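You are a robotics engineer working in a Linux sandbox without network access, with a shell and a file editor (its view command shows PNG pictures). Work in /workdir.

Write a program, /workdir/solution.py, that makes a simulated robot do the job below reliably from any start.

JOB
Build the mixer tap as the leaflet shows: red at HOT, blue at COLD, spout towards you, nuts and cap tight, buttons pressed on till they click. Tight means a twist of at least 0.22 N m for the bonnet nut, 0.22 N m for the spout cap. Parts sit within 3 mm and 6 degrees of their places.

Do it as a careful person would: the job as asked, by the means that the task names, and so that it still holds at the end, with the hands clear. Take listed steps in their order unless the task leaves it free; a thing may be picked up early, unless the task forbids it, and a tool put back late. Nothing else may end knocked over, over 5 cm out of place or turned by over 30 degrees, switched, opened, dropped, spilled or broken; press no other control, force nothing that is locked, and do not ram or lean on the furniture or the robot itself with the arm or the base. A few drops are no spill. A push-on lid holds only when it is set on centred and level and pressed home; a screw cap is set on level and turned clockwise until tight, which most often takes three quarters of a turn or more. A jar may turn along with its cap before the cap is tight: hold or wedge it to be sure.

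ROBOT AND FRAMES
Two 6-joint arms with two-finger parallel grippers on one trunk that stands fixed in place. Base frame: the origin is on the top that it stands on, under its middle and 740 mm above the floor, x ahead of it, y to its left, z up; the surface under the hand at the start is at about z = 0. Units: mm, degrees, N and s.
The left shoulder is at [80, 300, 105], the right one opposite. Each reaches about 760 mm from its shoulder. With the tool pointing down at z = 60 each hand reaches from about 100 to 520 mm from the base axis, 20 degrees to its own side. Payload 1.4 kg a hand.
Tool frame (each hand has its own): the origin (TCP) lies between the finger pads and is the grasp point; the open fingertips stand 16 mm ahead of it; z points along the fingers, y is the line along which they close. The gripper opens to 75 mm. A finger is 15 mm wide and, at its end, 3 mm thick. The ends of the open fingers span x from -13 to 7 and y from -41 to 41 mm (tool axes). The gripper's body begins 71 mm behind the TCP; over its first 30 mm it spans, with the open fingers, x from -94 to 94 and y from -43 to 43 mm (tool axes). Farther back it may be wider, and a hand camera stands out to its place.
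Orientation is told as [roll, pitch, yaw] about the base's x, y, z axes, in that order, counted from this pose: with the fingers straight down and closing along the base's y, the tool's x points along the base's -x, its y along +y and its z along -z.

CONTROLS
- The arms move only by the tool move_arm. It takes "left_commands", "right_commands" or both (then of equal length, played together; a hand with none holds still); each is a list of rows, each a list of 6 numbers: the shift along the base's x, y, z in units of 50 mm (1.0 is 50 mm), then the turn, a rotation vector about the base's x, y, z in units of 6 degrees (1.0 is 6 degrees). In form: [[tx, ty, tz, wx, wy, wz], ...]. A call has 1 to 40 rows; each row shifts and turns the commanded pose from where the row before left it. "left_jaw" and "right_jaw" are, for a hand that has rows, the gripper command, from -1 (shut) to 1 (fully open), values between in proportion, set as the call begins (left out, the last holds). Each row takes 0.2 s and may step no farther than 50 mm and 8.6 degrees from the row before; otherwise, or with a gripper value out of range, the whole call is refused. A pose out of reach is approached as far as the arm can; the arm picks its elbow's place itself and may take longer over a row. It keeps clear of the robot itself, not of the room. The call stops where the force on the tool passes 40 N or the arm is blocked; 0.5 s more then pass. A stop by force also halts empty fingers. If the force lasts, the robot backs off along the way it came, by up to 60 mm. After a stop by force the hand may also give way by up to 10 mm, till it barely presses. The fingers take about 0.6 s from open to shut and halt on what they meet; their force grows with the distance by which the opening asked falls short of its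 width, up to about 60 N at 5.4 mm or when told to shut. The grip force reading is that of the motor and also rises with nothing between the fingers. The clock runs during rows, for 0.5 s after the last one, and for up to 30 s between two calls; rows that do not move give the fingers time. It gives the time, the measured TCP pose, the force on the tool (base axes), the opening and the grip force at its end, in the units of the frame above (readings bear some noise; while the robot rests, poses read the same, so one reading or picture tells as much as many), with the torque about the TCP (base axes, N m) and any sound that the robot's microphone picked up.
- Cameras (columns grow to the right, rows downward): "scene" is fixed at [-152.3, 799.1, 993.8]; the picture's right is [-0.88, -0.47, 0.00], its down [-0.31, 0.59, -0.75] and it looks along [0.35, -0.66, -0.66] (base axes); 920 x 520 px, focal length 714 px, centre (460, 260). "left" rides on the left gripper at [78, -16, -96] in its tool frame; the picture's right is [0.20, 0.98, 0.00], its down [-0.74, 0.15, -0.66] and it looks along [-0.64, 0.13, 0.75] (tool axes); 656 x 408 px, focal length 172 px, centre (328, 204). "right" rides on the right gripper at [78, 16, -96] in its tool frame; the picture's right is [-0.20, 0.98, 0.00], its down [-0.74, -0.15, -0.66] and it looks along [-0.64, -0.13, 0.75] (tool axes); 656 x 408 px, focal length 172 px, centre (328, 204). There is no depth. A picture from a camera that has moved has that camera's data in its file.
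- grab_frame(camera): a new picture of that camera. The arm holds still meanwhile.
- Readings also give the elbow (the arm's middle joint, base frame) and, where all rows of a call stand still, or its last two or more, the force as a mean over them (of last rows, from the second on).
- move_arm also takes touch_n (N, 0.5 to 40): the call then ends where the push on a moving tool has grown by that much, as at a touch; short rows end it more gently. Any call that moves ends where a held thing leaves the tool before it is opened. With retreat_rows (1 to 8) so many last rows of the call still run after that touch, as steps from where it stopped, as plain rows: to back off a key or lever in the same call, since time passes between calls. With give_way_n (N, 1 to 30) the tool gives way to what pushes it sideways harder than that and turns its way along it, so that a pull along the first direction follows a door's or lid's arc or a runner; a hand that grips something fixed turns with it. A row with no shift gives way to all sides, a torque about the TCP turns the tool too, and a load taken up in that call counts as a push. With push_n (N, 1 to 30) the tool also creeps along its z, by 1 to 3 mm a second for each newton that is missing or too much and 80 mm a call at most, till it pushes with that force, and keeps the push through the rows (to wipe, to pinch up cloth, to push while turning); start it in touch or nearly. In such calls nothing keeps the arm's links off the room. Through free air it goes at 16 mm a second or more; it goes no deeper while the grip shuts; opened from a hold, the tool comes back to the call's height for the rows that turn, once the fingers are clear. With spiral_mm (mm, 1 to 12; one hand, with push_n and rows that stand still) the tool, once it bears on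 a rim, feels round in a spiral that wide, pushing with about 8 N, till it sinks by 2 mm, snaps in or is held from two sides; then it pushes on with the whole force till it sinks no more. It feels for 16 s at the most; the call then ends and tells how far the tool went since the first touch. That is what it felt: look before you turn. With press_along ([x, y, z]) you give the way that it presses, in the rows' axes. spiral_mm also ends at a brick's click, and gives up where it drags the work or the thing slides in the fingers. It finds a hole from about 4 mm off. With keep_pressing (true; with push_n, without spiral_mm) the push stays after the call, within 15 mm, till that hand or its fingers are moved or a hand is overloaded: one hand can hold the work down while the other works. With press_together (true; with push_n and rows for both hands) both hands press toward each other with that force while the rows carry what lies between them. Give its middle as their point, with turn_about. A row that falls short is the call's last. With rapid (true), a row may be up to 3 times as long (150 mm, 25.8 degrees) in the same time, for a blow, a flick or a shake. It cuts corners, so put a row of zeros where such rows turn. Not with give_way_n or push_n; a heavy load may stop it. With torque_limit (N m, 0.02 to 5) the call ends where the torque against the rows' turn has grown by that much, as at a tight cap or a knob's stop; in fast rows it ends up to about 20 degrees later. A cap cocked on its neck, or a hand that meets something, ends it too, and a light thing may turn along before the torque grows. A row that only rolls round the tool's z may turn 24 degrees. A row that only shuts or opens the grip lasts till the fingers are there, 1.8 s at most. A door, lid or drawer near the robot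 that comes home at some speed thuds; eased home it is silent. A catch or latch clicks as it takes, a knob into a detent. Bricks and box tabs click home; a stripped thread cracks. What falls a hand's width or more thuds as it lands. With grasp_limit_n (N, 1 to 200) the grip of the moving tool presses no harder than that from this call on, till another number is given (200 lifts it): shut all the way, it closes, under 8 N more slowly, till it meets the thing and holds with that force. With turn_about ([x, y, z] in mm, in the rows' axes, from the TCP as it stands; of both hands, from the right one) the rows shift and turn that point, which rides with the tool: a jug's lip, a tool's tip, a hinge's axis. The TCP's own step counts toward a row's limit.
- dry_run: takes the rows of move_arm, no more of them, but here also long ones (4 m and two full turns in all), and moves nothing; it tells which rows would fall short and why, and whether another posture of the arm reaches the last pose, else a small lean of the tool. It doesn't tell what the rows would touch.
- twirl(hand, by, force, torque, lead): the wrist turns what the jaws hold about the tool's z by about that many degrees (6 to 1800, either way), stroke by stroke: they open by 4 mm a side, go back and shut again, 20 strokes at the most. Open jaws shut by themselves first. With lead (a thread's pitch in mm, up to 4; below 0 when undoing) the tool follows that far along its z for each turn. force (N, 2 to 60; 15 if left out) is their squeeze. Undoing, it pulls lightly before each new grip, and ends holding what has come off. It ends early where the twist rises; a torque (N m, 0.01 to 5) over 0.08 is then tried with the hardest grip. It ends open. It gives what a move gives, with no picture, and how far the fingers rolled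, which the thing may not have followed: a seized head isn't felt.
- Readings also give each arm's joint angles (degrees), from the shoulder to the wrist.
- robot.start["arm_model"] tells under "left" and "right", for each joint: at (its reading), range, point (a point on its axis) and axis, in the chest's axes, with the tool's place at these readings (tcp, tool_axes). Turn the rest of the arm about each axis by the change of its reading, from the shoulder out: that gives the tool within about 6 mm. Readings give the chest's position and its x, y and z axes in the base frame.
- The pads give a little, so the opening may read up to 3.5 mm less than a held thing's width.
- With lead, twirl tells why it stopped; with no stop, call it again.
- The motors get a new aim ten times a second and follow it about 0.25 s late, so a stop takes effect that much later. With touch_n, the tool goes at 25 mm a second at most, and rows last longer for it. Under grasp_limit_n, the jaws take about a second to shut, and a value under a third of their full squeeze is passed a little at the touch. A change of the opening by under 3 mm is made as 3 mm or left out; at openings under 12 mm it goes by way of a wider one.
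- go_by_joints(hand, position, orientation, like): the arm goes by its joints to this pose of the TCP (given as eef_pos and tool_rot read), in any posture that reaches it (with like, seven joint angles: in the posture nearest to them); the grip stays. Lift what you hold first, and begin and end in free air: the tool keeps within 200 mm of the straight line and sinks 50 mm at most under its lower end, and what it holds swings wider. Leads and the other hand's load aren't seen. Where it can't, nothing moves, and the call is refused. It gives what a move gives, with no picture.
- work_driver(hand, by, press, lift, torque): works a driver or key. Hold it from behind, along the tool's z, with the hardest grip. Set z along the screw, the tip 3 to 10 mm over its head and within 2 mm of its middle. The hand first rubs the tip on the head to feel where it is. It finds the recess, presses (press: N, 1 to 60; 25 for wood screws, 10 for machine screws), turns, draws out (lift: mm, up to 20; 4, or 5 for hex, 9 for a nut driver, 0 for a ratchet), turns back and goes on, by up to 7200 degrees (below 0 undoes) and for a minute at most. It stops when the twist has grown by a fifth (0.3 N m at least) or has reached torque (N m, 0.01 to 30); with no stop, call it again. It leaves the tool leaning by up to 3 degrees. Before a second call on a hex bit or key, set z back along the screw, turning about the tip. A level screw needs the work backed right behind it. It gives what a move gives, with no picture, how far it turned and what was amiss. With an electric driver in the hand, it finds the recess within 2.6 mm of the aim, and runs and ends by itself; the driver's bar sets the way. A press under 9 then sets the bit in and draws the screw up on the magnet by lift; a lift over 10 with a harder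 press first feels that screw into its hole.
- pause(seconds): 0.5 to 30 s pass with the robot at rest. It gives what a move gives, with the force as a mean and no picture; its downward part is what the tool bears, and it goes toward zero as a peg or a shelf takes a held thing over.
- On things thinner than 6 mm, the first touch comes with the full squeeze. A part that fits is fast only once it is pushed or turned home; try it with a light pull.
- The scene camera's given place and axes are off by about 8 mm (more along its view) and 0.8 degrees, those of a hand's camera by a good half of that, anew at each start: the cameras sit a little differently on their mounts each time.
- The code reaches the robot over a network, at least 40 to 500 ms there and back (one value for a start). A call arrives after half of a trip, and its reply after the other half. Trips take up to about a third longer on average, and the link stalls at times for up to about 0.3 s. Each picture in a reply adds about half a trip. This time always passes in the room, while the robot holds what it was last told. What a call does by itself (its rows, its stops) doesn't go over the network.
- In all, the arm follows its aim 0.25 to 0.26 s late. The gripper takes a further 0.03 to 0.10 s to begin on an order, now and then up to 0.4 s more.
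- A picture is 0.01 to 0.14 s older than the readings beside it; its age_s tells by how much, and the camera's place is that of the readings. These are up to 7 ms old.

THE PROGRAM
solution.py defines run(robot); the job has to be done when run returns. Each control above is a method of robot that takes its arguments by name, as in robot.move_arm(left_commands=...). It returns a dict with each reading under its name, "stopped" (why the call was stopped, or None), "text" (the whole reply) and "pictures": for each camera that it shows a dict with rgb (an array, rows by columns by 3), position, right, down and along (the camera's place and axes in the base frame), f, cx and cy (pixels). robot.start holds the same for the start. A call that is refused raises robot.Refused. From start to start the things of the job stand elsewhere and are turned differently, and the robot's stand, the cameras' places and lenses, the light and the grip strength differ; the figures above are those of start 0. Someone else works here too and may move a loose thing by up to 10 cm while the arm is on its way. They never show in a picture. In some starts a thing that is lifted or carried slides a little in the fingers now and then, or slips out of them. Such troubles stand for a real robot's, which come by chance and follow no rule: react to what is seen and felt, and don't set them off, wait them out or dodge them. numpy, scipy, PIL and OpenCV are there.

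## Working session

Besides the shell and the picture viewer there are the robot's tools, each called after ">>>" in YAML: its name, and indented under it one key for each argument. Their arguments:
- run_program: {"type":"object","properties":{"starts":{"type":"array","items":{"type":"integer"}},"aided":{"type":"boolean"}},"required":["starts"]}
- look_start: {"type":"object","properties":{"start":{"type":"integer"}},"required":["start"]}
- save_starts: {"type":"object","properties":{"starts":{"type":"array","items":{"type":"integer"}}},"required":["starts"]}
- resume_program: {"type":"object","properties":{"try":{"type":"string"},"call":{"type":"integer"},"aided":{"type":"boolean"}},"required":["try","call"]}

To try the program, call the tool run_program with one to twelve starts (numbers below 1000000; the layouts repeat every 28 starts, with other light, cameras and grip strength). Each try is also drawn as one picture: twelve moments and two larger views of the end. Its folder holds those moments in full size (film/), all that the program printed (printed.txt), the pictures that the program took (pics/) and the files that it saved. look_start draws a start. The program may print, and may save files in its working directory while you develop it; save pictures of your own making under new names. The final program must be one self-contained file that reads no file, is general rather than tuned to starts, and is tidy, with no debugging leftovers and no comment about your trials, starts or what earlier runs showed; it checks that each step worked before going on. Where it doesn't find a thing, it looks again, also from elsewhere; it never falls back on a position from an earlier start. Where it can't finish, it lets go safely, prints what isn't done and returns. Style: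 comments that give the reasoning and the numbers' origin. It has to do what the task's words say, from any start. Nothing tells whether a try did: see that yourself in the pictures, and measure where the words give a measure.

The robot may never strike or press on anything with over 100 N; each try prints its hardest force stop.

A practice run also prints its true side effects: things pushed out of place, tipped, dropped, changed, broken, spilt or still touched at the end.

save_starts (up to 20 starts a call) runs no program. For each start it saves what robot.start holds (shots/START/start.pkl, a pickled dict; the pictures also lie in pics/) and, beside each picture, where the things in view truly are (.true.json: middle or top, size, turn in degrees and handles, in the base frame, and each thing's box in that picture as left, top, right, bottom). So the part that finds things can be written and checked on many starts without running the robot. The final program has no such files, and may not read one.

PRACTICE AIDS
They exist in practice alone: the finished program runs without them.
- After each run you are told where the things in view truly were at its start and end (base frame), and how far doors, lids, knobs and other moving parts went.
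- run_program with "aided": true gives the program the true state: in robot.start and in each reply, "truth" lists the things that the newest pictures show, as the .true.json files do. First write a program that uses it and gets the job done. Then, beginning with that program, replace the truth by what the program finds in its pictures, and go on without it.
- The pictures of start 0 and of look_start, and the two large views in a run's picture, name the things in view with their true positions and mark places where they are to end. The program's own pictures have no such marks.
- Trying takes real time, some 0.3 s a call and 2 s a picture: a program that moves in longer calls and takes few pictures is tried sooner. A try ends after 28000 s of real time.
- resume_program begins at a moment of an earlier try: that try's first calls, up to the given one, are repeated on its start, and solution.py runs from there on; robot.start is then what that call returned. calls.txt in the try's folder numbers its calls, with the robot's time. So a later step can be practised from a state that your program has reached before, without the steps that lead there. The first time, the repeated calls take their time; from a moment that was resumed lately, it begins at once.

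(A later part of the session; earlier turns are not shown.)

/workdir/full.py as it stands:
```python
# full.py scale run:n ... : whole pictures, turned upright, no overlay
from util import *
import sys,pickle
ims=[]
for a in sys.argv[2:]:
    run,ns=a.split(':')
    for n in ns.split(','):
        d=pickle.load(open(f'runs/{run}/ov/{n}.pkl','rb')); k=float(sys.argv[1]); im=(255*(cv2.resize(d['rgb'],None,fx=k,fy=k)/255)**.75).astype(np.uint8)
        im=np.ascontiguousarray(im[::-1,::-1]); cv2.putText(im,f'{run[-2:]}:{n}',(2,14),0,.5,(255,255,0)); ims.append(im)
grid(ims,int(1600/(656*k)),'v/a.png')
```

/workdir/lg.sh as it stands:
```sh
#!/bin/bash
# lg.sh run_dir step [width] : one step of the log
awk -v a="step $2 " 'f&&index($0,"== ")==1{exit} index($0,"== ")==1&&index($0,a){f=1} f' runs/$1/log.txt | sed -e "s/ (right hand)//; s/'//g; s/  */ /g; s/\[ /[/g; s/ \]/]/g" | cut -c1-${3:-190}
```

>>> run_program:
  starts: [168,169,170,172,174,175,177,179,180,181,182]

```text
start 168: the program ran to its end; ended at 600 s after 135 calls; force stops 0; side effects: none; picture: runs/025_start168/film.png
truly, at the start (base frame, mm): base plate middle [346.0, 127.0, 17.0], turned 0.0 degrees; deck cover middle [319.0, 34.0, 8.0], turned -2.0 degrees; valve seat middle [247.0, -67.0, 5.0], turned -112.0 degrees; hot cartridge middle [177.0, 208.0, 39.0], turned -77.0 degrees; bell cover middle [436.0, -212.0, 17.0], turned -94.0 degrees; tap knob middle [406.0, 213.0, 12.0], turned -86.0 degrees; bearing ring middle [179.0, -267.0, 4.0], turned -93.0 degrees; valve seat middle [207.0, -111.0, 5.0], turned -82.0 degrees; cold cartridge middle [275.0, 231.0, 39.0], turned -77.0 degrees; bell cover middle [428.0, -311.0, 17.0], turned -74.0 degrees; tap knob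 middle [492.0, 201.0, 12.0], turned -78.0 degrees; bearing ring middle [243.0, -336.0, 4.0], turned -85.0 degrees; diverter middle [226.0, 219.0, 21.0], turned -77.0 degrees; spout middle [482.0, -395.0, 40.0], turned -89.0 degrees; bonnet nut middle [426.0, -40.0, 7.0], turned -89.0 degrees; hot button middle [175.0, -201.0, 6.0], turned -121.0 degrees
truly, at the end (base frame, mm): base plate middle [341.0, 91.0, 11.0], turned -1.0 degrees; deck cover middle [319.0, 34.0, 8.0], turned -2.0 degrees; valve seat middle [247.0, -67.0, 5.0], turned -112.0 degrees; hot cartridge middle [177.0, 208.0, 39.0], turned -77.0 degrees; bell cover middle [436.0, -212.0, 17.0], turned -94.0 degrees; tap knob middle [406.0, 213.0, 12.0], turned -86.0 degrees; bearing ring middle [179.0, -267.0, 4.0], turned -93.0 degrees; valve seat middle [207.0, -111.0, 5.0], turned -82.0 degrees; bell cover middle [428.0, -311.0, 17.0], turned -74.0 degrees; tap knob middle [492.0, 201.0, 12.0], turned -78.0 degrees; bearing ring middle [243.0, -336.0, 4.0], turned -85.0 degrees; diverter middle [226.0, 219.0, 21.0], turned -77.0 degrees; spout middle [482.0, -395.0, 40.0], turned -89.0 degrees; bonnet nut middle [426.0, -40.0, 7.0], turned -89.0 degrees; hot button middle [175.0, -201.0, 6.0], turned -121.0 degrees; bonnet nut middle [411.0, -146.0, 7.0], turned -92.0 degrees
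Trouble: the base plate was dropped on purpose.
Trouble: neither hand can take the base plate.
Trouble: neither hand can take the base plate.
Trouble: neither hand can take the base plate.
Trouble: neither hand can take the base plate.
Trouble: neither hand can take the base plate.
Trouble: neither hand can take the base plate.
Trouble: neither hand can take the base plate.
Trouble: neither hand can take the base plate.
Trouble: neither hand can take the base plate.
Giving up: the base plate could not be mounted.
Not done: base plate, deck cover, valve seat, valve seat, hot cartridge, cold cartridge, bonnet nut, bonnet nut, bell cover, bell cover, tap knob, tap knob, hot button, cold button, diverter, bearing ring, spout, bearing ring, spout cap.

start 169: the program ran to its end; ended at 2370 s after 1145 calls; force stops 0; side effects: none; picture: runs/025_start169/film.png
truly, at the start (base frame, mm): base plate middle [318.0, 114.0, 17.0], turned 0.0 degrees; deck cover middle [315.0, 19.0, 8.0], turned 8.0 degrees; valve seat middle [172.0, -108.0, 5.0], turned -110.0 degrees; hot cartridge middle [211.0, 229.0, 39.0], turned -99.0 degrees; bell cover middle [426.0, -231.0, 17.0], turned -81.0 degrees; tap knob middle [393.0, 181.0, 12.0], turned -92.0 degrees; bearing ring middle [157.0, -196.0, 4.0], turned -58.0 degrees; valve seat middle [233.0, -123.0, 5.0], turned -88.0 degrees; cold cartridge middle [309.0, 214.0, 39.0], turned -99.0 degrees; bell cover middle [420.0, -318.0, 17.0], turned -82.0 degrees; tap knob middle [525.0, 136.0, 12.0], turned -109.0 degrees; bearing ring middle [179.0, -360.0, 4.0], turned -92.0 degrees; diverter middle [260.0, 222.0, 21.0], turned -99.0 degrees; spout middle [423.0, -414.0, 40.0], turned -80.0 degrees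; bonnet nut middle [447.0, -79.0, 7.0], turned -121.0 degrees; hot button middle [238.0, -170.0, 6.0], turned -89.0 degrees
truly, at the end (base frame, mm): base plate middle [323.0, -190.0, 33.0], turned 90.0 degrees; deck cover middle [323.0, -191.0, 43.0], turned 90.0 degrees; bell cover middle [322.0, -91.0, 68.0], turned -51.0 degrees; tap knob middle [323.0, -90.0, 96.0], turned 156.0 degrees; bearing ring middle [323.0, -191.0, 55.0], turned -58.0 degrees; bell cover middle [323.0, -291.0, 68.0], turned -94.0 degrees; tap knob middle [323.0, -290.0, 96.0], turned 141.0 degrees; bearing ring middle [324.0, -190.0, 95.0], turned -24.0 degrees; diverter middle [323.0, -190.0, 95.0], turned 161.0 degrees; spout middle [251.0, -189.0, 91.0], turned -91.0 degrees; hot button middle [323.0, -90.0, 114.0], turned -145.0 degrees; cold button middle [323.0, -290.0, 114.0], turned 176.0 degrees; spout cap middle [323.0, -190.0, 110.0], turned -131.0 degrees; buffer middle [278.0, 310.0, 21.0], turned 0.0 degrees; fridge door middle [328.0, 560.0, 46.0], turned -90.0 degrees; drilled block middle [263.0, 221.0, 8.0], turned -98.0 degrees
Trouble: the bonnet nut was dropped on purpose.
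Trouble: the cold button was dropped on purpose.
Trouble: the cold button is not where it should be.
The tap is built.

start 170: the program ran to its end; ended at 2163 s after 1110 calls; force stops 0; side effects: none; picture: runs/025_start170/film.png
truly, at the start (base frame, mm): base plate middle [328.0, 101.0, 17.0], turned 0.0 degrees; deck cover middle [275.0, 8.0, 8.0], turned 4.0 degrees; valve seat middle [169.0, -107.0, 5.0], turned -104.0 degrees; hot cartridge middle [204.0, 185.0, 39.0], turned -84.0 degrees; bell cover middle [421.0, -242.0, 17.0], turned -91.0 degrees; tap knob middle [400.0, 207.0, 12.0], turned -99.0 degrees; bearing ring middle [167.0, -215.0, 4.0], turned -52.0 degrees; valve seat middle [223.0, -77.0, 5.0], turned -106.0 degrees; cold cartridge middle [303.0, 197.0, 39.0], turned -84.0 degrees; bell cover middle [460.0, -317.0, 17.0], turned -74.0 degrees; tap knob middle [523.0, 192.0, 12.0], turned -84.0 degrees; bearing ring middle [173.0, -290.0, 4.0], turned -62.0 degrees; diverter middle [254.0, 191.0, 21.0], turned -84.0 degrees; spout middle [411.0, -399.0, 40.0], turned -98.0 degrees; bonnet nut middle [449.0, -75.0, 7.0], turned -69.0 degrees; hot button middle [247.0, -264.0, 6.0], turned -84.0 degrees
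truly, at the end (base frame, mm): base plate middle [323.0, -189.0, 33.0], turned 90.0 degrees; deck cover middle [322.0, -190.0, 43.0], turned 90.0 degrees; bell cover middle [322.0, -89.0, 68.0], turned -65.0 degrees; tap knob middle [323.0, -89.0, 96.0], turned 109.0 degrees; bearing ring middle [322.0, -190.0, 55.0], turned -50.0 degrees; bell cover middle [322.0, -290.0, 68.0], turned -151.0 degrees; tap knob middle [324.0, -290.0, 96.0], turned -92.0 degrees; bearing ring middle [324.0, -190.0, 95.0], turned -28.0 degrees; spout middle [251.0, -188.0, 91.0], turned -92.0 degrees; hot button middle [323.0, -90.0, 114.0], turned 60.0 degrees; cold button middle [324.0, -290.0, 114.0], turned 136.0 degrees; spout cap middle [323.0, -190.0, 110.0], turned -90.0 degrees; buffer middle [278.0, 310.0, 21.0], turned 0.0 degrees; fridge door middle [328.0, 560.0, 46.0], turned -90.0 degrees; wooden stand middle [422.0, -402.0, 17.0], turned -97.0 degrees; oil tin middle [398.0, 308.0, 11.0], turned -90.0 degrees
Trouble: the deck cover is not where it was.
Trouble: the cold cartridge was dropped on purpose.
Trouble: the bell cover is not where it was.
Trouble: the tap knob was dropped on purpose.
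Trouble: the tap knob was dropped on purpose.
Trouble: the hot button was dropped on purpose.
Trouble: the diverter was dropped on purpose.
Trouble: the spout was dropped on purpose.
The tap is built.

start 172: the program ran to its end; ended at 330 s after 270 calls; force stops 0; side effects: none; picture: runs/025_start172/film.png
truly, at the start (base frame, mm): base plate middle [328.0, 118.0, 17.0], turned 4.0 degrees; deck cover middle [311.0, 33.0, 8.0], turned 1.0 degrees; valve seat middle [160.0, -112.0, 5.0], turned -71.0 degrees; hot cartridge middle [229.0, 225.0, 39.0], turned -100.0 degrees; bell cover middle [415.0, -225.0, 17.0], turned -91.0 degrees; tap knob middle [390.0, 227.0, 12.0], turned -85.0 degrees; bearing ring middle [193.0, -267.0, 4.0], turned -62.0 degrees; valve seat middle [232.0, -55.0, 5.0], turned -115.0 degrees; cold cartridge middle [328.0, 208.0, 39.0], turned -100.0 degrees; bell cover middle [423.0, -330.0, 17.0], turned -69.0 degrees; tap knob middle [575.0, 160.0, 12.0], turned -80.0 degrees; bearing ring middle [244.0, -356.0, 4.0], turned -76.0 degrees; diverter middle [279.0, 216.0, 21.0], turned -100.0 degrees; spout middle [380.0, -438.0, 40.0], turned -89.0 degrees; bonnet nut middle [413.0, -71.0, 7.0], turned -91.0 degrees; hot button middle [185.0, -161.0, 6.0], turned -108.0 degrees
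truly, at the end (base frame, mm): base plate middle [299.0, -147.0, 33.0], turned 1.0 degrees; deck cover middle [311.0, 33.0, 8.0], turned 1.0 degrees; valve seat middle [160.0, -112.0, 5.0], turned -71.0 degrees; hot cartridge middle [229.0, 225.0, 39.0], turned -100.0 degrees; bell cover middle [415.0, -225.0, 17.0], turned -91.0 degrees; tap knob middle [390.0, 227.0, 12.0], turned -85.0 degrees; bearing ring middle [193.0, -267.0, 4.0], turned -62.0 degrees; valve seat middle [232.0, -55.0, 5.0], turned -115.0 degrees; cold cartridge middle [328.0, 208.0, 39.0], turned -100.0 degrees; bell cover middle [423.0, -330.0, 17.0], turned -69.0 degrees; tap knob middle [575.0, 160.0, 12.0], turned -80.0 degrees; bearing ring middle [244.0, -356.0, 4.0], turned -76.0 degrees; diverter middle [279.0, 216.0, 21.0], turned -100.0 degrees; spout middle [380.0, -438.0, 40.0], turned -89.0 degrees; bonnet nut middle [413.0, -71.0, 7.0], turned -91.0 degrees; hot button middle [185.0, -161.0, 6.0], turned -108.0 degrees
Trouble: the base plate was dropped on purpose.
Trouble: the left hand finds no way to [ 251. -152.   56.].
Trouble: the left hand finds no way to [ 251. -152.   56.].
Trouble: the left hand finds no way to [ 251. -152.   56.].
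Trouble: the left hand finds no way to [ 251. -152.   56.].
Trouble: the left hand finds no way to [ 251. -152.   56.].
Trouble: the left hand finds no way to [ 251. -152.   56.].
Trouble: the left hand finds no way to [ 251. -152.   56.].
Trouble: the left hand finds no way to [ 251. -152.   56.].
Trouble: the left hand finds no way to [ 251. -152.   56.].
Giving up: the base plate could not be mounted.
Not done: base plate, deck cover, valve seat, valve seat, hot cartridge, cold cartridge, bonnet nut, bonnet nut, bell cover, bell cover, tap knob, tap knob, hot button, cold button, diverter, bearing ring, spout, bearing ring, spout cap.

start 174: the program ran to its end; ended at 334 s after 183 calls; force stops 0; side effects: none; picture: runs/025_start174/film.png
truly, at the start (base frame, mm): base plate middle [360.0, 115.0, 17.0], turned 1.0 degrees; deck cover middle [276.0, 27.0, 8.0], turned 1.0 degrees; valve seat middle [179.0, -47.0, 5.0], turned -126.0 degrees; hot cartridge middle [129.0, 222.0, 39.0], turned -109.0 degrees; bell cover middle [417.0, -222.0, 17.0], turned -80.0 degrees; tap knob middle [376.0, 222.0, 12.0], turned -69.0 degrees; bearing ring middle [160.0, -226.0, 4.0], turned -116.0 degrees; valve seat middle [196.0, -119.0, 5.0], turned -105.0 degrees; cold cartridge middle [224.0, 189.0, 39.0], turned -109.0 degrees; bell cover middle [435.0, -309.0, 17.0], turned -94.0 degrees; tap knob middle [598.0, 112.0, 12.0], turned -101.0 degrees; bearing ring middle [228.0, -347.0, 4.0], turned -89.0 degrees; diverter middle [176.0, 205.0, 21.0], turned -109.0 degrees; spout middle [389.0, -413.0, 40.0], turned -78.0 degrees; bonnet nut middle [438.0, -81.0, 7.0], turned -91.0 degrees; hot button middle [233.0, -110.0, 6.0], turned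 -96.0 degrees
truly, at the end (base frame, mm): base plate middle [323.0, -190.0, 33.0], turned 90.0 degrees; deck cover middle [323.0, -191.0, 43.0], turned 90.0 degrees; valve seat middle [11.0, 49.0, 9.0], turned 130.0 degrees; hot cartridge middle [129.0, 222.0, 39.0], turned -109.0 degrees; bell cover middle [417.0, -222.0, 17.0], turned -80.0 degrees; tap knob middle [376.0, 222.0, 12.0], turned -69.0 degrees; bearing ring middle [160.0, -226.0, 4.0], turned -116.0 degrees; cold cartridge middle [224.0, 189.0, 39.0], turned -109.0 degrees; bell cover middle [435.0, -309.0, 17.0], turned -94.0 degrees; tap knob middle [598.0, 112.0, 12.0], turned -101.0 degrees; bearing ring middle [228.0, -347.0, 4.0], turned -89.0 degrees; diverter middle [176.0, 205.0, 21.0], turned -109.0 degrees; spout middle [389.0, -413.0, 40.0], turned -78.0 degrees; bonnet nut middle [438.0, -81.0, 7.0], turned -91.0 degrees; hot button middle [233.0, -110.0, 6.0], turned -96.0 degrees; bonnet nut middle [414.0, -141.0, 7.0], turned -91.0 degrees
Trouble: the valve seat slipped out of the fingers.
Giving up: the valve seat is nowhere to be seen.
Not done: valve seat, hot cartridge, cold cartridge, bonnet nut, bonnet nut, bell cover, bell cover, tap knob, tap knob, hot button, cold button, diverter, bearing ring, spout, bearing ring, spout cap.

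start 175: the program ran to its end; ended at 2097 s after 992 calls; force stops 0; side effects: none; picture: runs/025_start175/film.png
truly, at the start (base frame, mm): base plate middle [343.0, 113.0, 17.0], turned 0.0 degrees; deck cover middle [349.0, 25.0, 8.0], turned 2.0 degrees; valve seat middle [171.0, -114.0, 5.0], turned -74.0 degrees; hot cartridge middle [213.0, 233.0, 39.0], turned -119.0 degrees; bell cover middle [456.0, -241.0, 17.0], turned -87.0 degrees; tap knob middle [401.0, 204.0, 12.0], turned -107.0 degrees; bearing ring middle [201.0, -262.0, 4.0], turned -90.0 degrees; valve seat middle [230.0, -82.0, 5.0], turned -101.0 degrees; cold cartridge middle [300.0, 185.0, 39.0], turned -119.0 degrees; bell cover middle [417.0, -328.0, 17.0], turned -94.0 degrees; tap knob middle [484.0, 189.0, 12.0], turned -87.0 degrees; bearing ring middle [240.0, -376.0, 4.0], turned -76.0 degrees; diverter middle [257.0, 209.0, 21.0], turned -119.0 degrees; spout middle [381.0, -422.0, 40.0], turned -101.0 degrees; bonnet nut middle [430.0, -67.0, 7.0], turned -85.0 degrees; hot button middle [190.0, -167.0, 6.0], turned -91.0 degrees
truly, at the end (base frame, mm): base plate middle [323.0, -189.0, 33.0], turned 90.0 degrees; deck cover middle [322.0, -190.0, 43.0], turned 90.0 degrees; bell cover middle [322.0, -90.0, 68.0], turned -112.0 degrees; tap knob middle [322.0, -90.0, 96.0], turned 132.0 degrees; bearing ring middle [323.0, -190.0, 55.0], turned 113.0 degrees; bell cover middle [322.0, -290.0, 68.0], turned -108.0 degrees; tap knob middle [323.0, -290.0, 96.0], turned 104.0 degrees; bearing ring middle [323.0, -191.0, 95.0], turned -36.0 degrees; spout middle [251.0, -190.0, 59.0], turned 90.0 degrees; hot button middle [323.0, -90.0,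 114.0], turned -96.0 degrees; cold button middle [323.0, -290.0, 114.0], turned -178.0 degrees; spout cap middle [323.0, -190.0, 110.0], turned -6.0 degrees; buffer middle [278.0, 310.0, 21.0], turned 0.0 degrees; wooden stand middle [383.0, -422.0, 17.0], turned -100.0 degrees; fridge door middle [328.0, 560.0, 46.0], turned -90.0 degrees; drilled block middle [257.0, 209.0, 8.0], turned -119.0 degrees
Trouble: the valve seat was dropped on purpose.
Trouble: the valve seat was dropped on purpose.
Trouble: the bearing ring slipped out of the fingers.
Trouble: the spout was dropped on purpose.
The tap is built.

start 177: the program ran to its end; ended at 3479 s after 1689 calls; force stops 0; side effects: none; picture: runs/025_start177/film.png
truly, at the start (base frame, mm): base plate middle [307.0, 112.0, 17.0], turned 6.0 degrees; deck cover middle [361.0, 12.0, 8.0], turned 1.0 degrees; valve seat middle [132.0, -101.0, 5.0], turned -56.0 degrees; hot cartridge middle [195.0, 208.0, 39.0], turned -85.0 degrees; bell cover middle [413.0, -236.0, 17.0], turned -96.0 degrees; tap knob middle [369.0, 221.0, 12.0], turned -88.0 degrees; bearing ring middle [165.0, -214.0, 4.0], turned -104.0 degrees; valve seat middle [230.0, -73.0, 5.0], turned -55.0 degrees; cold cartridge middle [295.0, 218.0, 39.0], turned -85.0 degrees; bell cover middle [461.0, -316.0, 17.0], turned -80.0 degrees; tap knob middle [509.0, 162.0, 12.0], turned -70.0 degrees; bearing ring middle [222.0, -350.0, 4.0], turned -83.0 degrees; diverter middle [245.0, 213.0, 21.0], turned -85.0 degrees; spout middle [435.0, -410.0, 40.0], turned -101.0 degrees; bonnet nut middle [410.0, -60.0, 7.0], turned -95.0 degrees; hot button middle [208.0, -149.0, 6.0], turned -79.0 degrees
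truly, at the end (base frame, mm): base plate middle [322.0, -190.0, 33.0], turned 90.0 degrees; deck cover middle [322.0, -190.0, 43.0], turned 90.0 degrees; bell cover middle [322.0, -90.0, 68.0], turned -57.0 degrees; tap knob middle [323.0, -290.0, 96.0], turned 112.0 degrees; bearing ring middle [323.0, -190.0, 55.0], turned -96.0 degrees; bell cover middle [322.0, -289.0, 68.0], turned -175.0 degrees; tap knob middle [323.0, -90.0, 96.0], turned 105.0 degrees; bearing ring middle [324.0, -190.0, 95.0], turned -23.0 degrees; diverter middle [323.0, -190.0, 95.0], turned 171.0 degrees; spout middle [251.0, -190.0, 91.0], turned -91.0 degrees; hot button middle [323.0, -90.0, 114.0], turned -38.0 degrees; cold button middle [323.0, -290.0, 114.0], turned 160.0 degrees; spout cap middle [323.0, -190.0, 110.0], turned -48.0 degrees; buffer middle [278.0, 310.0, 21.0], turned 0.0 degrees; fridge door middle [328.0, 560.0, 46.0], turned -90.0 degrees; drilled block middle [246.0, 213.0, 8.0], turned -85.0 degrees
Trouble: the deck cover was dropped on purpose.
Trouble: the bonnet nut was dropped on purpose.
Trouble: the bell cover is not where it was.
Trouble: the bonnet nut is not where it was.
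Trouble: the bell cover was dropped on purpose.
Trouble: the hot button was dropped on purpose.
Trouble: neither hand can take the hot button.
Trouble: the spout does not go down its post.
Trouble: the spout was dropped on purpose.
Trouble: the hand finds no way to mount the spout.
Trouble: the spout slipped out of the fingers.
Trouble: the spout slipped out of the fingers.
Trouble: the spout cap was dropped on purpose.
The tap is built.

start 179: the program ran to its end; ended at 361 s after 367 calls; force stops 0; side effects: none; picture: runs/025_start179/film.png
truly, at the start (base frame, mm): base plate middle [343.0, 113.0, 17.0], turned 0.0 degrees; deck cover middle [296.0, 31.0, 8.0], turned -1.0 degrees; valve seat middle [180.0, -110.0, 5.0], turned -114.0 degrees; hot cartridge middle [155.0, 186.0, 39.0], turned -90.0 degrees; bell cover middle [465.0, -224.0, 17.0], turned -90.0 degrees; tap knob middle [334.0, 227.0, 12.0], turned -94.0 degrees; bearing ring middle [176.0, -228.0, 4.0], turned -108.0 degrees; valve seat middle [222.0, -58.0, 5.0], turned -65.0 degrees; cold cartridge middle [255.0, 186.0, 39.0], turned -90.0 degrees; bell cover middle [415.0, -325.0, 17.0], turned -85.0 degrees; tap knob middle [590.0, 175.0, 12.0], turned -71.0 degrees; bearing ring middle [232.0, -390.0, 4.0], turned -118.0 degrees; diverter middle [205.0, 186.0, 21.0], turned -90.0 degrees; spout middle [389.0, -435.0, 40.0], turned -91.0 degrees; bonnet nut middle [469.0, -58.0, 7.0], turned -80.0 degrees; hot button middle [241.0, -108.0, 6.0], turned -101.0 degrees
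truly, at the end (base frame, mm): base plate middle [323.0, -189.0, 33.0], turned 90.0 degrees; deck cover middle [323.0, -191.0, 43.0], turned 90.0 degrees; hot cartridge middle [155.0, 186.0, 39.0], turned -90.0 degrees; bell cover middle [465.0, -224.0, 17.0], turned -90.0 degrees; tap knob middle [334.0, 227.0, 12.0], turned -94.0 degrees; bearing ring middle [172.0, -230.0, 4.0], turned -107.0 degrees; valve seat middle [210.0, -182.0, 9.0], turned 91.0 degrees; cold cartridge middle [255.0, 186.0, 39.0], turned -90.0 degrees; bell cover middle [415.0, -325.0, 17.0], turned -85.0 degrees; tap knob middle [590.0, 175.0, 12.0], turned -71.0 degrees; bearing ring middle [232.0, -390.0, 4.0], turned -118.0 degrees; diverter middle [205.0, 186.0, 21.0], turned -90.0 degrees; spout middle [389.0, -435.0, 40.0], turned -91.0 degrees; bonnet nut middle [469.0, -58.0, 7.0], turned -80.0 degrees; hot button middle [241.0, -108.0, 6.0], turned -101.0 degrees; bonnet nut middle [439.0, -130.0, 7.0], turned -121.0 degrees
Trouble: the valve seat was dropped on purpose.
Trouble: the left hand finds no way to [ 219. -175.   42.].
Trouble: the left hand finds no way to [ 219. -175.   42.].
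Trouble: the left hand finds no way to [ 219. -175.   42.].
Trouble: the left hand finds no way to [ 219. -175.   42.].
Trouble: the left hand finds no way to [ 219. -175.   42.].
Trouble: the left hand finds no way to [ 219. -175.   42.].
Trouble: the left hand finds no way to [ 219. -175.   42.].
Trouble: the left hand finds no way to [ 219. -175.   42.].
Trouble: the left hand finds no way to [ 219. -175.   42.].
Giving up: the valve seat could not be mounted.
Not done: valve seat, hot cartridge, cold cartridge, bonnet nut, bonnet nut, bell cover, bell cover, tap knob, tap knob, hot button, cold button, diverter, bearing ring, spout, bearing ring, spout cap.

start 180: the program ran to its end; ended at 1720 s after 895 calls; force stops 0; side effects: none; picture: runs/025_start180/film.png
truly, at the start (base frame, mm): base plate middle [343.0, 113.0, 17.0], turned 0.0 degrees; deck cover middle [338.0, 23.0, 8.0], turned 3.0 degrees; valve seat middle [187.0, -94.0, 5.0], turned -66.0 degrees; hot cartridge middle [205.0, 182.0, 39.0], turned -79.0 degrees; bell cover middle [424.0, -214.0, 17.0], turned -73.0 degrees; tap knob middle [376.0, 194.0, 12.0], turned -90.0 degrees; bearing ring middle [171.0, -269.0, 4.0], turned -100.0 degrees; valve seat middle [183.0, -178.0, 5.0], turned -85.0 degrees; cold cartridge middle [303.0, 201.0, 39.0], turned -79.0 degrees; bell cover middle [418.0, -312.0, 17.0], turned -95.0 degrees; tap knob middle [549.0, 163.0, 12.0], turned -86.0 degrees; bearing ring middle [205.0, -350.0, 4.0], turned -84.0 degrees; diverter middle [254.0, 192.0, 21.0], turned -79.0 degrees; spout middle [468.0, -411.0, 40.0], turned -100.0 degrees; bonnet nut middle [435.0, -58.0, 7.0], turned -100.0 degrees; hot button middle [233.0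, -90.0, 6.0], turned -97.0 degrees
truly, at the end (base frame, mm): base plate middle [323.0, -189.0, 33.0], turned 90.0 degrees; deck cover middle [322.0, -190.0, 43.0], turned 90.0 degrees; bell cover middle [322.0, -91.0, 68.0], turned -95.0 degrees; tap knob middle [323.0, -90.0, 96.0], turned 155.0 degrees; bearing ring middle [322.0, -190.0, 55.0], turned -60.0 degrees; bell cover middle [322.0, -290.0, 68.0], turned -144.0 degrees; tap knob middle [323.0, -290.0, 96.0], turned 161.0 degrees; bearing ring middle [324.0, -191.0, 95.0], turned -29.0 degrees; diverter middle [323.0, -190.0, 95.0], turned -180.0 degrees; spout middle [251.0, -189.0, 91.0], turned -92.0 degrees; hot button middle [323.0, -90.0, 114.0], turned -143.0 degrees; cold button middle [323.0, -290.0, 114.0], turned -166.0 degrees; spout cap middle [323.0, -190.0, 110.0], turned -121.0 degrees; buffer middle [278.0, 310.0, 21.0], turned 0.0 degrees; fridge door middle [328.0, 560.0, 46.0], turned -90.0 degrees; oil tin middle [398.0, 308.0, 11.0], turned -90.0 degrees
Trouble: the deck cover is not where it was.
Trouble: the bearing ring was dropped on purpose.
The tap is built.

start 181: the program ran to its end; ended at 2079 s after 963 calls; force stops 0; side effects: none; picture: runs/025_start181/film.png
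truly, at the start (base frame, mm): base plate middle [343.0, 113.0, 17.0], turned 0.0 degrees; deck cover middle [322.0, 16.0, 8.0], turned -6.0 degrees; valve seat middle [161.0, -99.0, 5.0], turned -64.0 degrees; bell cover middle [431.0, -223.0, 17.0], turned -85.0 degrees; tap knob middle [390.0, 209.0, 12.0], turned -91.0 degrees; bearing ring middle [174.0, -204.0, 4.0], turned -63.0 degrees; valve seat middle [241.0, -66.0, 5.0], turned -105.0 degrees; cold cartridge middle [320.0, 200.0, 39.0], turned -82.0 degrees; bell cover middle [455.0, -306.0, 17.0], turned -91.0 degrees; tap knob middle [508.0, 223.0, 12.0], turned -56.0 degrees; bearing ring middle [237.0, -328.0, 4.0], turned -76.0 degrees; spout middle [409.0, -408.0, 40.0], turned -71.0 degrees; bonnet nut middle [445.0, -63.0, 7.0], turned -88.0 degrees; hot button middle [237.0, -159.0, 6.0], turned -74.0 degrees; bonnet nut middle [420.0, -154.0, 7.0], turned -90.0 degrees; cold button middle [251.0, -262.0, 6.0], turned -99.0 degrees
truly, at the end (base frame, mm): base plate middle [323.0, -191.0, 33.0], turned 90.0 degrees; deck cover middle [323.0, -190.0, 43.0], turned 90.0 degrees; bell cover middle [322.0, -91.0, 68.0], turned -65.0 degrees; tap knob middle [323.0, -91.0, 96.0], turned 165.0 degrees; bearing ring middle [322.0, -190.0, 55.0], turned -64.0 degrees; bell cover middle [322.0, -289.0, 68.0], turned -176.0 degrees; tap knob middle [322.0, -290.0, 96.0], turned 172.0 degrees; bearing ring middle [324.0, -190.0, 95.0], turned 20.0 degrees; spout middle [251.0, -189.0, 91.0], turned -91.0 degrees; hot button middle [323.0, -90.0, 114.0], turned -88.0 degrees; cold button middle [323.0, -290.0, 114.0], turned -88.0 degrees; spout cap middle [323.0, -190.0, 110.0], turned -103.0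 degrees; buffer middle [278.0, 310.0, 21.0], turned 0.0 degrees; fridge door middle [328.0, 560.0, 46.0], turned -90.0 degrees; wooden stand middle [414.0, -417.0, 17.0], turned -67.0 degrees; drilled block middle [274.0, 194.0, 8.0], turned -82.0 degrees
Trouble: the cold button was dropped on purpose.
Trouble: the spout was dropped on purpose.
Trouble: the right hand cannot reach [220.  26.  48.].
The tap is built.

start 182: the program ran to its end; ended at 930 s after 636 calls; force stops 0; side effects: none; picture: runs/025_start182/film.png
truly, at the start (base frame, mm): base plate middle [335.0, 116.0, 17.0], turned 0.0 degrees; deck cover middle [326.0, 15.0, 8.0], turned 3.0 degrees; valve seat middle [180.0, -74.0, 5.0], turned -113.0 degrees; hot cartridge middle [235.0, 206.0, 39.0], turned -100.0 degrees; bell cover middle [424.0, -235.0, 17.0], turned -79.0 degrees; tap knob middle [404.0, 229.0, 12.0], turned -80.0 degrees; bearing ring middle [166.0, -215.0, 4.0], turned -85.0 degrees; valve seat middle [219.0, -116.0, 5.0], turned -119.0 degrees; cold cartridge middle [333.0, 188.0, 39.0], turned -100.0 degrees; bell cover middle [418.0, -336.0, 17.0], turned -98.0 degrees; tap knob middle [527.0, 120.0, 12.0], turned -111.0 degrees; bearing ring middle [156.0, -300.0, 4.0], turned -69.0 degrees; diverter middle [284.0, 197.0, 21.0], turned -100.0 degrees; spout middle [383.0, -414.0, 40.0], turned -91.0 degrees; bonnet nut middle [422.0, -73.0, 7.0], turned -98.0 degrees; hot button middle [235.0, -69.0, 6.0], turned -111.0 degrees
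truly, at the end (base frame, mm): base plate middle [534.0, 212.0, 3.0], turned 28.0 degrees; deck cover middle [326.0, 15.0, 8.0], turned 3.0 degrees; valve seat middle [180.0, -74.0, 5.0], turned -113.0 degrees; hot cartridge middle [235.0, 206.0, 39.0], turned -100.0 degrees; bell cover middle [424.0, -235.0, 17.0], turned -79.0 degrees; tap knob middle [404.0, 229.0, 12.0], turned -80.0 degrees; bearing ring middle [166.0, -215.0, 4.0], turned -85.0 degrees; valve seat middle [219.0, -116.0, 5.0], turned -119.0 degrees; cold cartridge middle [333.0, 188.0, 39.0], turned -100.0 degrees; bell cover middle [418.0, -336.0, 17.0], turned -98.0 degrees; tap knob middle [527.0, 120.0, 12.0], turned -111.0 degrees; bearing ring middle [156.0, -300.0, 4.0], turned -69.0 degrees; diverter middle [284.0, 197.0, 21.0], turned -100.0 degrees; spout middle [383.0, -414.0, 40.0], turned -91.0 degrees; bonnet nut middle [422.0, -73.0, 7.0], turned -98.0 degrees; hot button middle [235.0, -69.0, 6.0], turned -111.0 degrees
Trouble: the base plate was dropped on purpose.
Trouble: the hand finds no way to mount the base plate.
Trouble: the hand finds no way to mount the base plate.
Trouble: the hand finds no way to mount the base plate.
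Trouble: the hand finds no way to mount the base plate.
Trouble: the hand finds no way to mount the base plate.
Trouble: the hand finds no way to mount the base plate.
Trouble: the hand finds no way to mount the base plate.
Trouble: the hand finds no way to mount the base plate.
Trouble: the hand finds no way to mount the base plate.
Giving up: the base plate could not be mounted.
Not done: base plate, deck cover, valve seat, valve seat, hot cartridge, cold cartridge, bonnet nut, bonnet nut, bell cover, bell cover, tap knob, tap knob, hot button, cold button, diverter, bearing ring, spout, bearing ring, spout cap.
```

```bash
cd /workdir; ./lg.sh 025_start175 16 175 | grep -v -E "settle|None|DRY|travel/travel" | sed -e 's/<genexpr>.//' | head -70
```

```text
== spout 0.0 step 16 call 803 real 1726s
 PLAN right spout [448.9 -432.6 7.8] -> [319.3 -188.5 59.3] cost 15 tips [0. 0. 4.] take 30 0 put 30 0.0 tilt 0 0.1s
 LOOK 266 take/approach spout sup 0.75 at [129. -244.5 7.8] tilt [0. 0.] hd -10.6 sw 0.09 
 1613 #806 r take/approach 6 tcp [128.8 -244.1 31.4] F [0. -0.6 1.3] w 57.2 g 0.0
 LOOK 267 take/approach spout sup 0.7 at [129. -244.5 7.8] tilt [0. 0.] hd -10.6 sw 0.09 
 1617 #809 r take/take 5 {grasp_limit_n: 200, right_jaw: -1.0} tcp [128.9 -243.9 28.7] F [3.2 -1.2 5.5] w 40.5 g 49.9
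 1618 #810 r take/take 4 tcp [131.6 -244.6 40.6] F [0.6 0.7 -2.1] w 40.5 g 50.0 foot [131.7 -244.7 19.8]
 LOOK 268 take/take spout sup 0.78 at [132.6 -245.8 19.3] tilt [-0. 0.3] hd -9.9 sw -0.10 inhand [0.7 -0.4 21.1] -0.7 
 1620 #812 r insert/travel 5 tcp [135.4 -245.7 72.6] F [-2.5 0.9 -2.] w 40.5 g 49.4 foot [135.3 -246.4 51.5]
 DROP spout [455.3 -434.5 51.5]
 1622 #813 r insert/travel 4 {right_jaw: 0.27} tcp [105.4 -195. 71.9] F [2.4 0.1 0.6] w 47.3 g 0.1 foot [105. -195.6 50.8]
!! Trouble: the spout was dropped on purpose.
 LOOK 269 view_from 
 LOOK 270 view_from 
 LOOK 271 view_from {bell cover: 0.36}
 SEEK 7 spout [424.8 -383.8 50.8] 130 [269, 270, 271]
 FALLEN 3 0.72 [458.9 -350.1 35.6] axis [-0.17, -0.04, -0.98] hd -160 32s
 PLAN right spout [458.7 -350.1 35.7] -> [282. 38. 39.2] cost 10 tips [-60. 0. 28.8] take 180 85 put 180 85.0 tilt 0 0.1s
 LOOK 272 take/approach spout sup 0.78 at [139.1 -162. 35.7] tilt [-9.8 -0.7] hd -176.2 sw -0.01 {body: 0.27, bell cover: 0.29, tap knob: 0.12}
 1672 #822 r take/approach 6 tcp [82.3 -165.5 32.1] F [0.1 0.7 0.] w 40.1 g 0.1
 LOOK 273 take/approach spout sup 0.8 at [139.1 -161.9 35.7] tilt [-10. -0.6] hd -176.2 sw -0.01 {body: 0.31}
 1676 #825 r take/take 5 {grasp_limit_n: 200, right_jaw: -1.0} tcp [82.9 -165.3 29.] F [-2.1 0.4 0.] w 18.2 g 50.0
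 1678 #826 r take/take 4 tcp [84.5 -165.3 41.3] F [-0.6 -0.5 -1.7] w 18.2 g 49.4 foot [140.6 -161.8 48.1]
 LOOK 274 take/take spout sup 0.79 at [141. -162.3 48.4] tilt [-10.6 -0.8] hd -176.1 sw -0.19 inhand [-56.7 0.1 -5.1] 167.5 
 LOOK 275 move_aside/set_down spout sup 0.76 at [-38.6 229.6 51.2] tilt [-6.9 -6.4] hd -135.5 sw -0.17 inhand [-56.8 0.3 -5.] 167.8 
 1688 #831 r set_down/touch 6 {touch_n: 6} tcp [-77. 188.9 31.2] F [1.2 0.9 2.3] w 18.2 g 50.6 foot [-36.3 227.9 39.]
 1690 #832 r set_down/let_go 4 {right_jaw: -0.21} tcp [-76.9 188.9 31.5] F [0.2 -0.1 0.1] w 29.3 g 0.1
 1692 #833 r let_go/withdraw 6 tcp [-77.6 187.4 67.2] F [0.3 0.5 -0.2] w 29.3 g 0.1
 LOOK 276 move_aside/set_down spout sup 0.68 at [-35.3 227.7 37.5] tilt [-6.8 -7.9] hd -136.0 sw -0.36 
 1698 #836 r travel/park 18 tcp [-90.5 -111.7 162.8] F [0. 0.3 0.2] w 29.3 g 0.1
 LOOK 277 view_from 
 LOOK 278 view_from 
 LOOK 279 view_from 
 SEEK 8 spout [283.4 39.1 37.5] 130 [277, 278, 279]
 FALLEN 3 0.62 [279.9 34.7 4.6] axis [0.14, 0.16, 0.98] hd 29 27s
 1740 #845 l travel/park 28 tcp [-107.8 597.7 164.2] F [-0.6 -0.5 -1.2] w 75.0 g 0.1
 LOOK 280 view_from 
 LOOK 281 view_from 
 LOOK 282 view_from {bell cover: 0.34}
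 SEEK 9 spout [279.9 34.7 4.6] 50 [277, 278, 279, 280, 281, 282]
 FALLEN 6 0.55 [280.6 35.4 3.8] axis [0.12, 0.14, 0.98] hd 41 18s
 PLAN right spout [280.4 35.1 4.5] -> [319.3 -188.5 59.3] cost 13 tips [0. 0. 4.] take 0 10 put 0 10.0 tilt 0 0.3s
 LOOK 283 take/approach spout sup 0.75 at [-38.4 223.7 4.6] tilt [7.4 8.2] hd 40.0 sw -0.20 
 1780 #855 r take/approach 6 tcp [-36.9 225.3 28.3] F [0.3 0.2 0.8] w 62.9 g 0.1
 LOOK 284 take/approach spout sup 0.7 at [-38.5 223.7 4.5] tilt [7.4 8.2] hd 40.0 sw -0.19 
 1784 #858 r take/take 5 {grasp_limit_n: 200, right_jaw: -1.0} tcp [-36.6 225.1 25.4] F [-0.7 -1.9 0.7] w 40.3 g 50.1
 1785 #859 r take/take 4 tcp [-34.3 227.9 39.4] F [-0.7 -0.6 -1.9] w 40.3 g 49.9 foot [-35.6 226.1 18.5]
 LOOK 285 take/take spout sup 0.75 at [-35.4 227.6 17.9] tilt [6.8 7.7] hd 40.6 sw -0.26 inhand [2. -0.2 20.9] -10.1 
 LOOK 286 place/insert spout sup 0.6 at [-0.6 0.4 124.9] tilt [0.3 0.1] hd 0.5 sw -0.34 inhand [1.5 -0.2 21.2] -10.0 
 LOOK 287 insert/align spout sup 0.54 at [0.8 0.4 111.9] tilt [-0.2 -0.1] hd 0.3 sw -0.35 inhand [1.6 -0.2 21.1] -10.0 
 LOOK 288 insert/align spout sup 0.54 at [0.6 0.3 112.] tilt [-0.1 -0.] hd 0.2 sw -0.34 inhand [1.7 -0.2 21.1] -10.0 
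 LOOK 289 insert/align spout sup 0.56 at [0.2 0.2 111.8] tilt [-0. -0.] hd 0.2 sw -0.34 inhand [1.7 -0.3 21.1] -10.0 
 1803 #872 r insert/touch 14 {touch_n: 10} tcp [-2.8 0.4 80.8] F [-1. -0.8 1.] w 40.3 g 49.9 foot [-0.7 0.4 59.7] stopped in row 14: TOUCH
 LOOK 290 insert/arrived spout sup 0.52 at [-0.8 0. 59.9] tilt [-0.3 -0.] hd 0.2 sw -0.35 inhand [1.7 -0.3 21.1] -10.0 
 1805 #874 r place/let_go 4 {right_jaw: 0.38} tcp [-1.8 1. 80.7] F [-1.1 0.7 -0.5] w 51.3 g 0.1
 1807 #875 r let_go/withdraw 6 tcp [-1.6 0.5 116.9] F [0.2 0.2 -1.1] w 51.3 g 0.1
 LOOK 291 mount/place spout sup 0.55 at [0.1 0.2 60.2] tilt [-1.6 -0.4] hd 0.4 sw -0.23 {bearing ring: 0.38}
```

```bash
cd /workdir && grep -B7 -A1 "slipped" runs/025_start174/log.txt | sed -e "s/ (right hand)//; s/'//g; s/  */ /g" | cut -c1-260; grep FALLEN runs/025_start174/log.txt
```

```text
 LOOK 44 take/approach valve seat sup 0.86 at [-143.7 142.8 0.2] tilt [0. 0.] hd -0.3 sw -0.27 
 160 #113 r approach/settle 3 tcp [-142.6 142.4 20.9] F [-0.9 -0.6 0.9] w 40.6 g 0.1
 161 #114 r approach/settle 3 tcp [-143.2 142.6 20.9] F [-0.9 -0.8 -0.3] w 40.6 g 0.1
 164 #115 r take/take 5 {grasp_limit_n: 40, right_jaw: -1.0} tcp [-143.5 142.8 20.9] F [ 0.1 -0.1 0.5] w 17.3 g 34.7
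 165 #116 r take/take 4 tcp [-143.6 142.4 35.2] F [ 0.7 0.1 -1.1] w 17.3 g 34.4 foot [-143.6 142.3 14.5]
 LOOK 45 take/take valve seat sup 0.53 at [-143.6 142.7 14.3] tilt [-0.2 -0.4] hd -0.5 sw -0.33 inhand [ 0.1 -0.3 20.7] 0.5 {base plate: 0.29}
 169 #118 r travel/travel 19 tcp [-21.2 -62.8 120.9] F [-0.5 -0.7 -0.7] w 0.0 g 44.5 foot [-21.2 -63.3 100.2] stopped in row 13: the held thing left the tool
!! Trouble: the valve seat slipped out of the fingers.
 170 #119 r do/recover 4 {right_jaw: -0.68} tcp [-20.9 -62.6 121. ] F [-1.1 0. -1.1] w 12.0 g 0.1
  FALLEN 3 0.39 [ 239.  -356.3    5. ] axis [0.98, -0.0, 0.2] hd 3 21s
  FALLEN 6 0.44 [ 224.5 -351.2    9.3] axis [-0.17, 0.17, -0.97] hd 89 33s
  FALLEN 22 0.47 [328.8 406.1  42.4] axis [0.16, 0.23, -0.96] hd 114 164s
  FALLEN 25 0.42 [327.9 408.2  43.8] axis [0.48, -0.22, -0.85] hd 56 8s
```

```bash
cd /workdir && cat cr.py | head -30; python3 cr.py 025_start175 420 spout:110:277,278,279,283,286,291 ; cp v/a.png v/b.png; python3 cr.py 025_start175 420 spout:110:269,272,274,275,276,284
```

```text
# cr.py run name size half n1 n2 ... : crops round a thing from ov pickles
from util import *
import sys,pickle
def crop(run,n,name,size,half,dots=False,which=None):
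    d=pickle.load(open(f'/workdir/runs/{run}/ov/{n}.pkl','rb'))
    def pr(P):
        l=(P-d['eye'])@d['axes']; return l[...,:2]/l[...,2:]*d['focal']+d['centre']
    if isinstance(name,str):
        c=[t for t in d['things'] if t[0]==name]; t=min(c,key=lambda t:np.linalg.norm(t[1]-d['tool'][0])); P=t[1]+t[2][:,2]*8
    else: P=name
    c=pr(P); k=size/(2*half*d['focal']/np.linalg.norm(P-d['eye']))
    M=np.array([[-k,0,size/2+k*c[0]],[0,-k,size/2+k*c[1]]]); im=cv2.warpAffine(d['rgb'],M,(size,size),flags=cv2.INTER_CUBIC); im=(255*(im/255)**.7).astype(np.uint8)
    if dots:
        for t in d['things']:
            if t[4] is not None:
                for q in pr(t[4][:,:3]@t[2].T+t[1])@M[:,:2].T+M[:,2]: cv2.circle(im,tuple(np.round(q*8).astype(int)),9,(0,255,0),-1,cv2.LINE_AA,3)
    cv2.putText(im,str(n),(2,12),0,.45,(255,255,0)); return im
if __name__=='__main__':
    run,size=sys.argv[1],int(sys.argv[2]); ims=[]
    for a in sys.argv[3:]:
        name,half,ns=a.split(':')[:3]
        ims+=[crop(run,n,name,size,float(half),a.endswith(':d')) for n in ns.split(',')]
    grid(ims,1600//size,'/workdir/v/a.png')Traceback (most recent call last):
  File "/workdir/cr.py", line 22, in <module>
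    ims+=[crop(run,n,name,size,float(half),a.endswith(':d')) for n in ns.split(',')]
          ~~~~^^^^^^^^^^^^^^^^^^^^^^^^^^^^^^^^^^^^^^^^^^^^^^
  File "/workdir/cr.py", line 9, in crop
    c=[t for t in d['things'] if t[0]==name]; t=min(c,key=lambda t:np.linalg.norm(t[1]-d['tool'][0])); P=t[1]+t[2][:,2]*8
                                                ~~~^^^^^^^^^^^^^^^^^^^^^^^^^^^^^^^^^^^^^^^^^^^^^^^^^^
ValueError: min() iterable argument is empty
Traceback (most recent call last):
  File "/workdir/cr.py", line 22, in <module>
    ims+=[crop(run,n,name,size,float(half),a.endswith(':d')) for n in ns.split(',')]
          ~~~~^^^^^^^^^^^^^^^^^^^^^^^^^^^^^^^^^^^^^^^^^^^^^^
  File "/workdir/cr.py", line 9, in crop
    c=[t for t in d['things'] if t[0]==name]; t=min(c,key=lambda t:np.linalg.norm(t[1]-d['tool'][0])); P=t[1]+t[2][:,2]*8
                                                ~~~^^^^^^^^^^^^^^^^^^^^^^^^^^^^^^^^^^^^^^^^^^^^^^^^^^
ValueError: min() iterable argument is empty
```

```bash
cd /workdir && python3 full.py 0.8 025_start175:269,276,278,281,283,286
```

```text
(no output)
```

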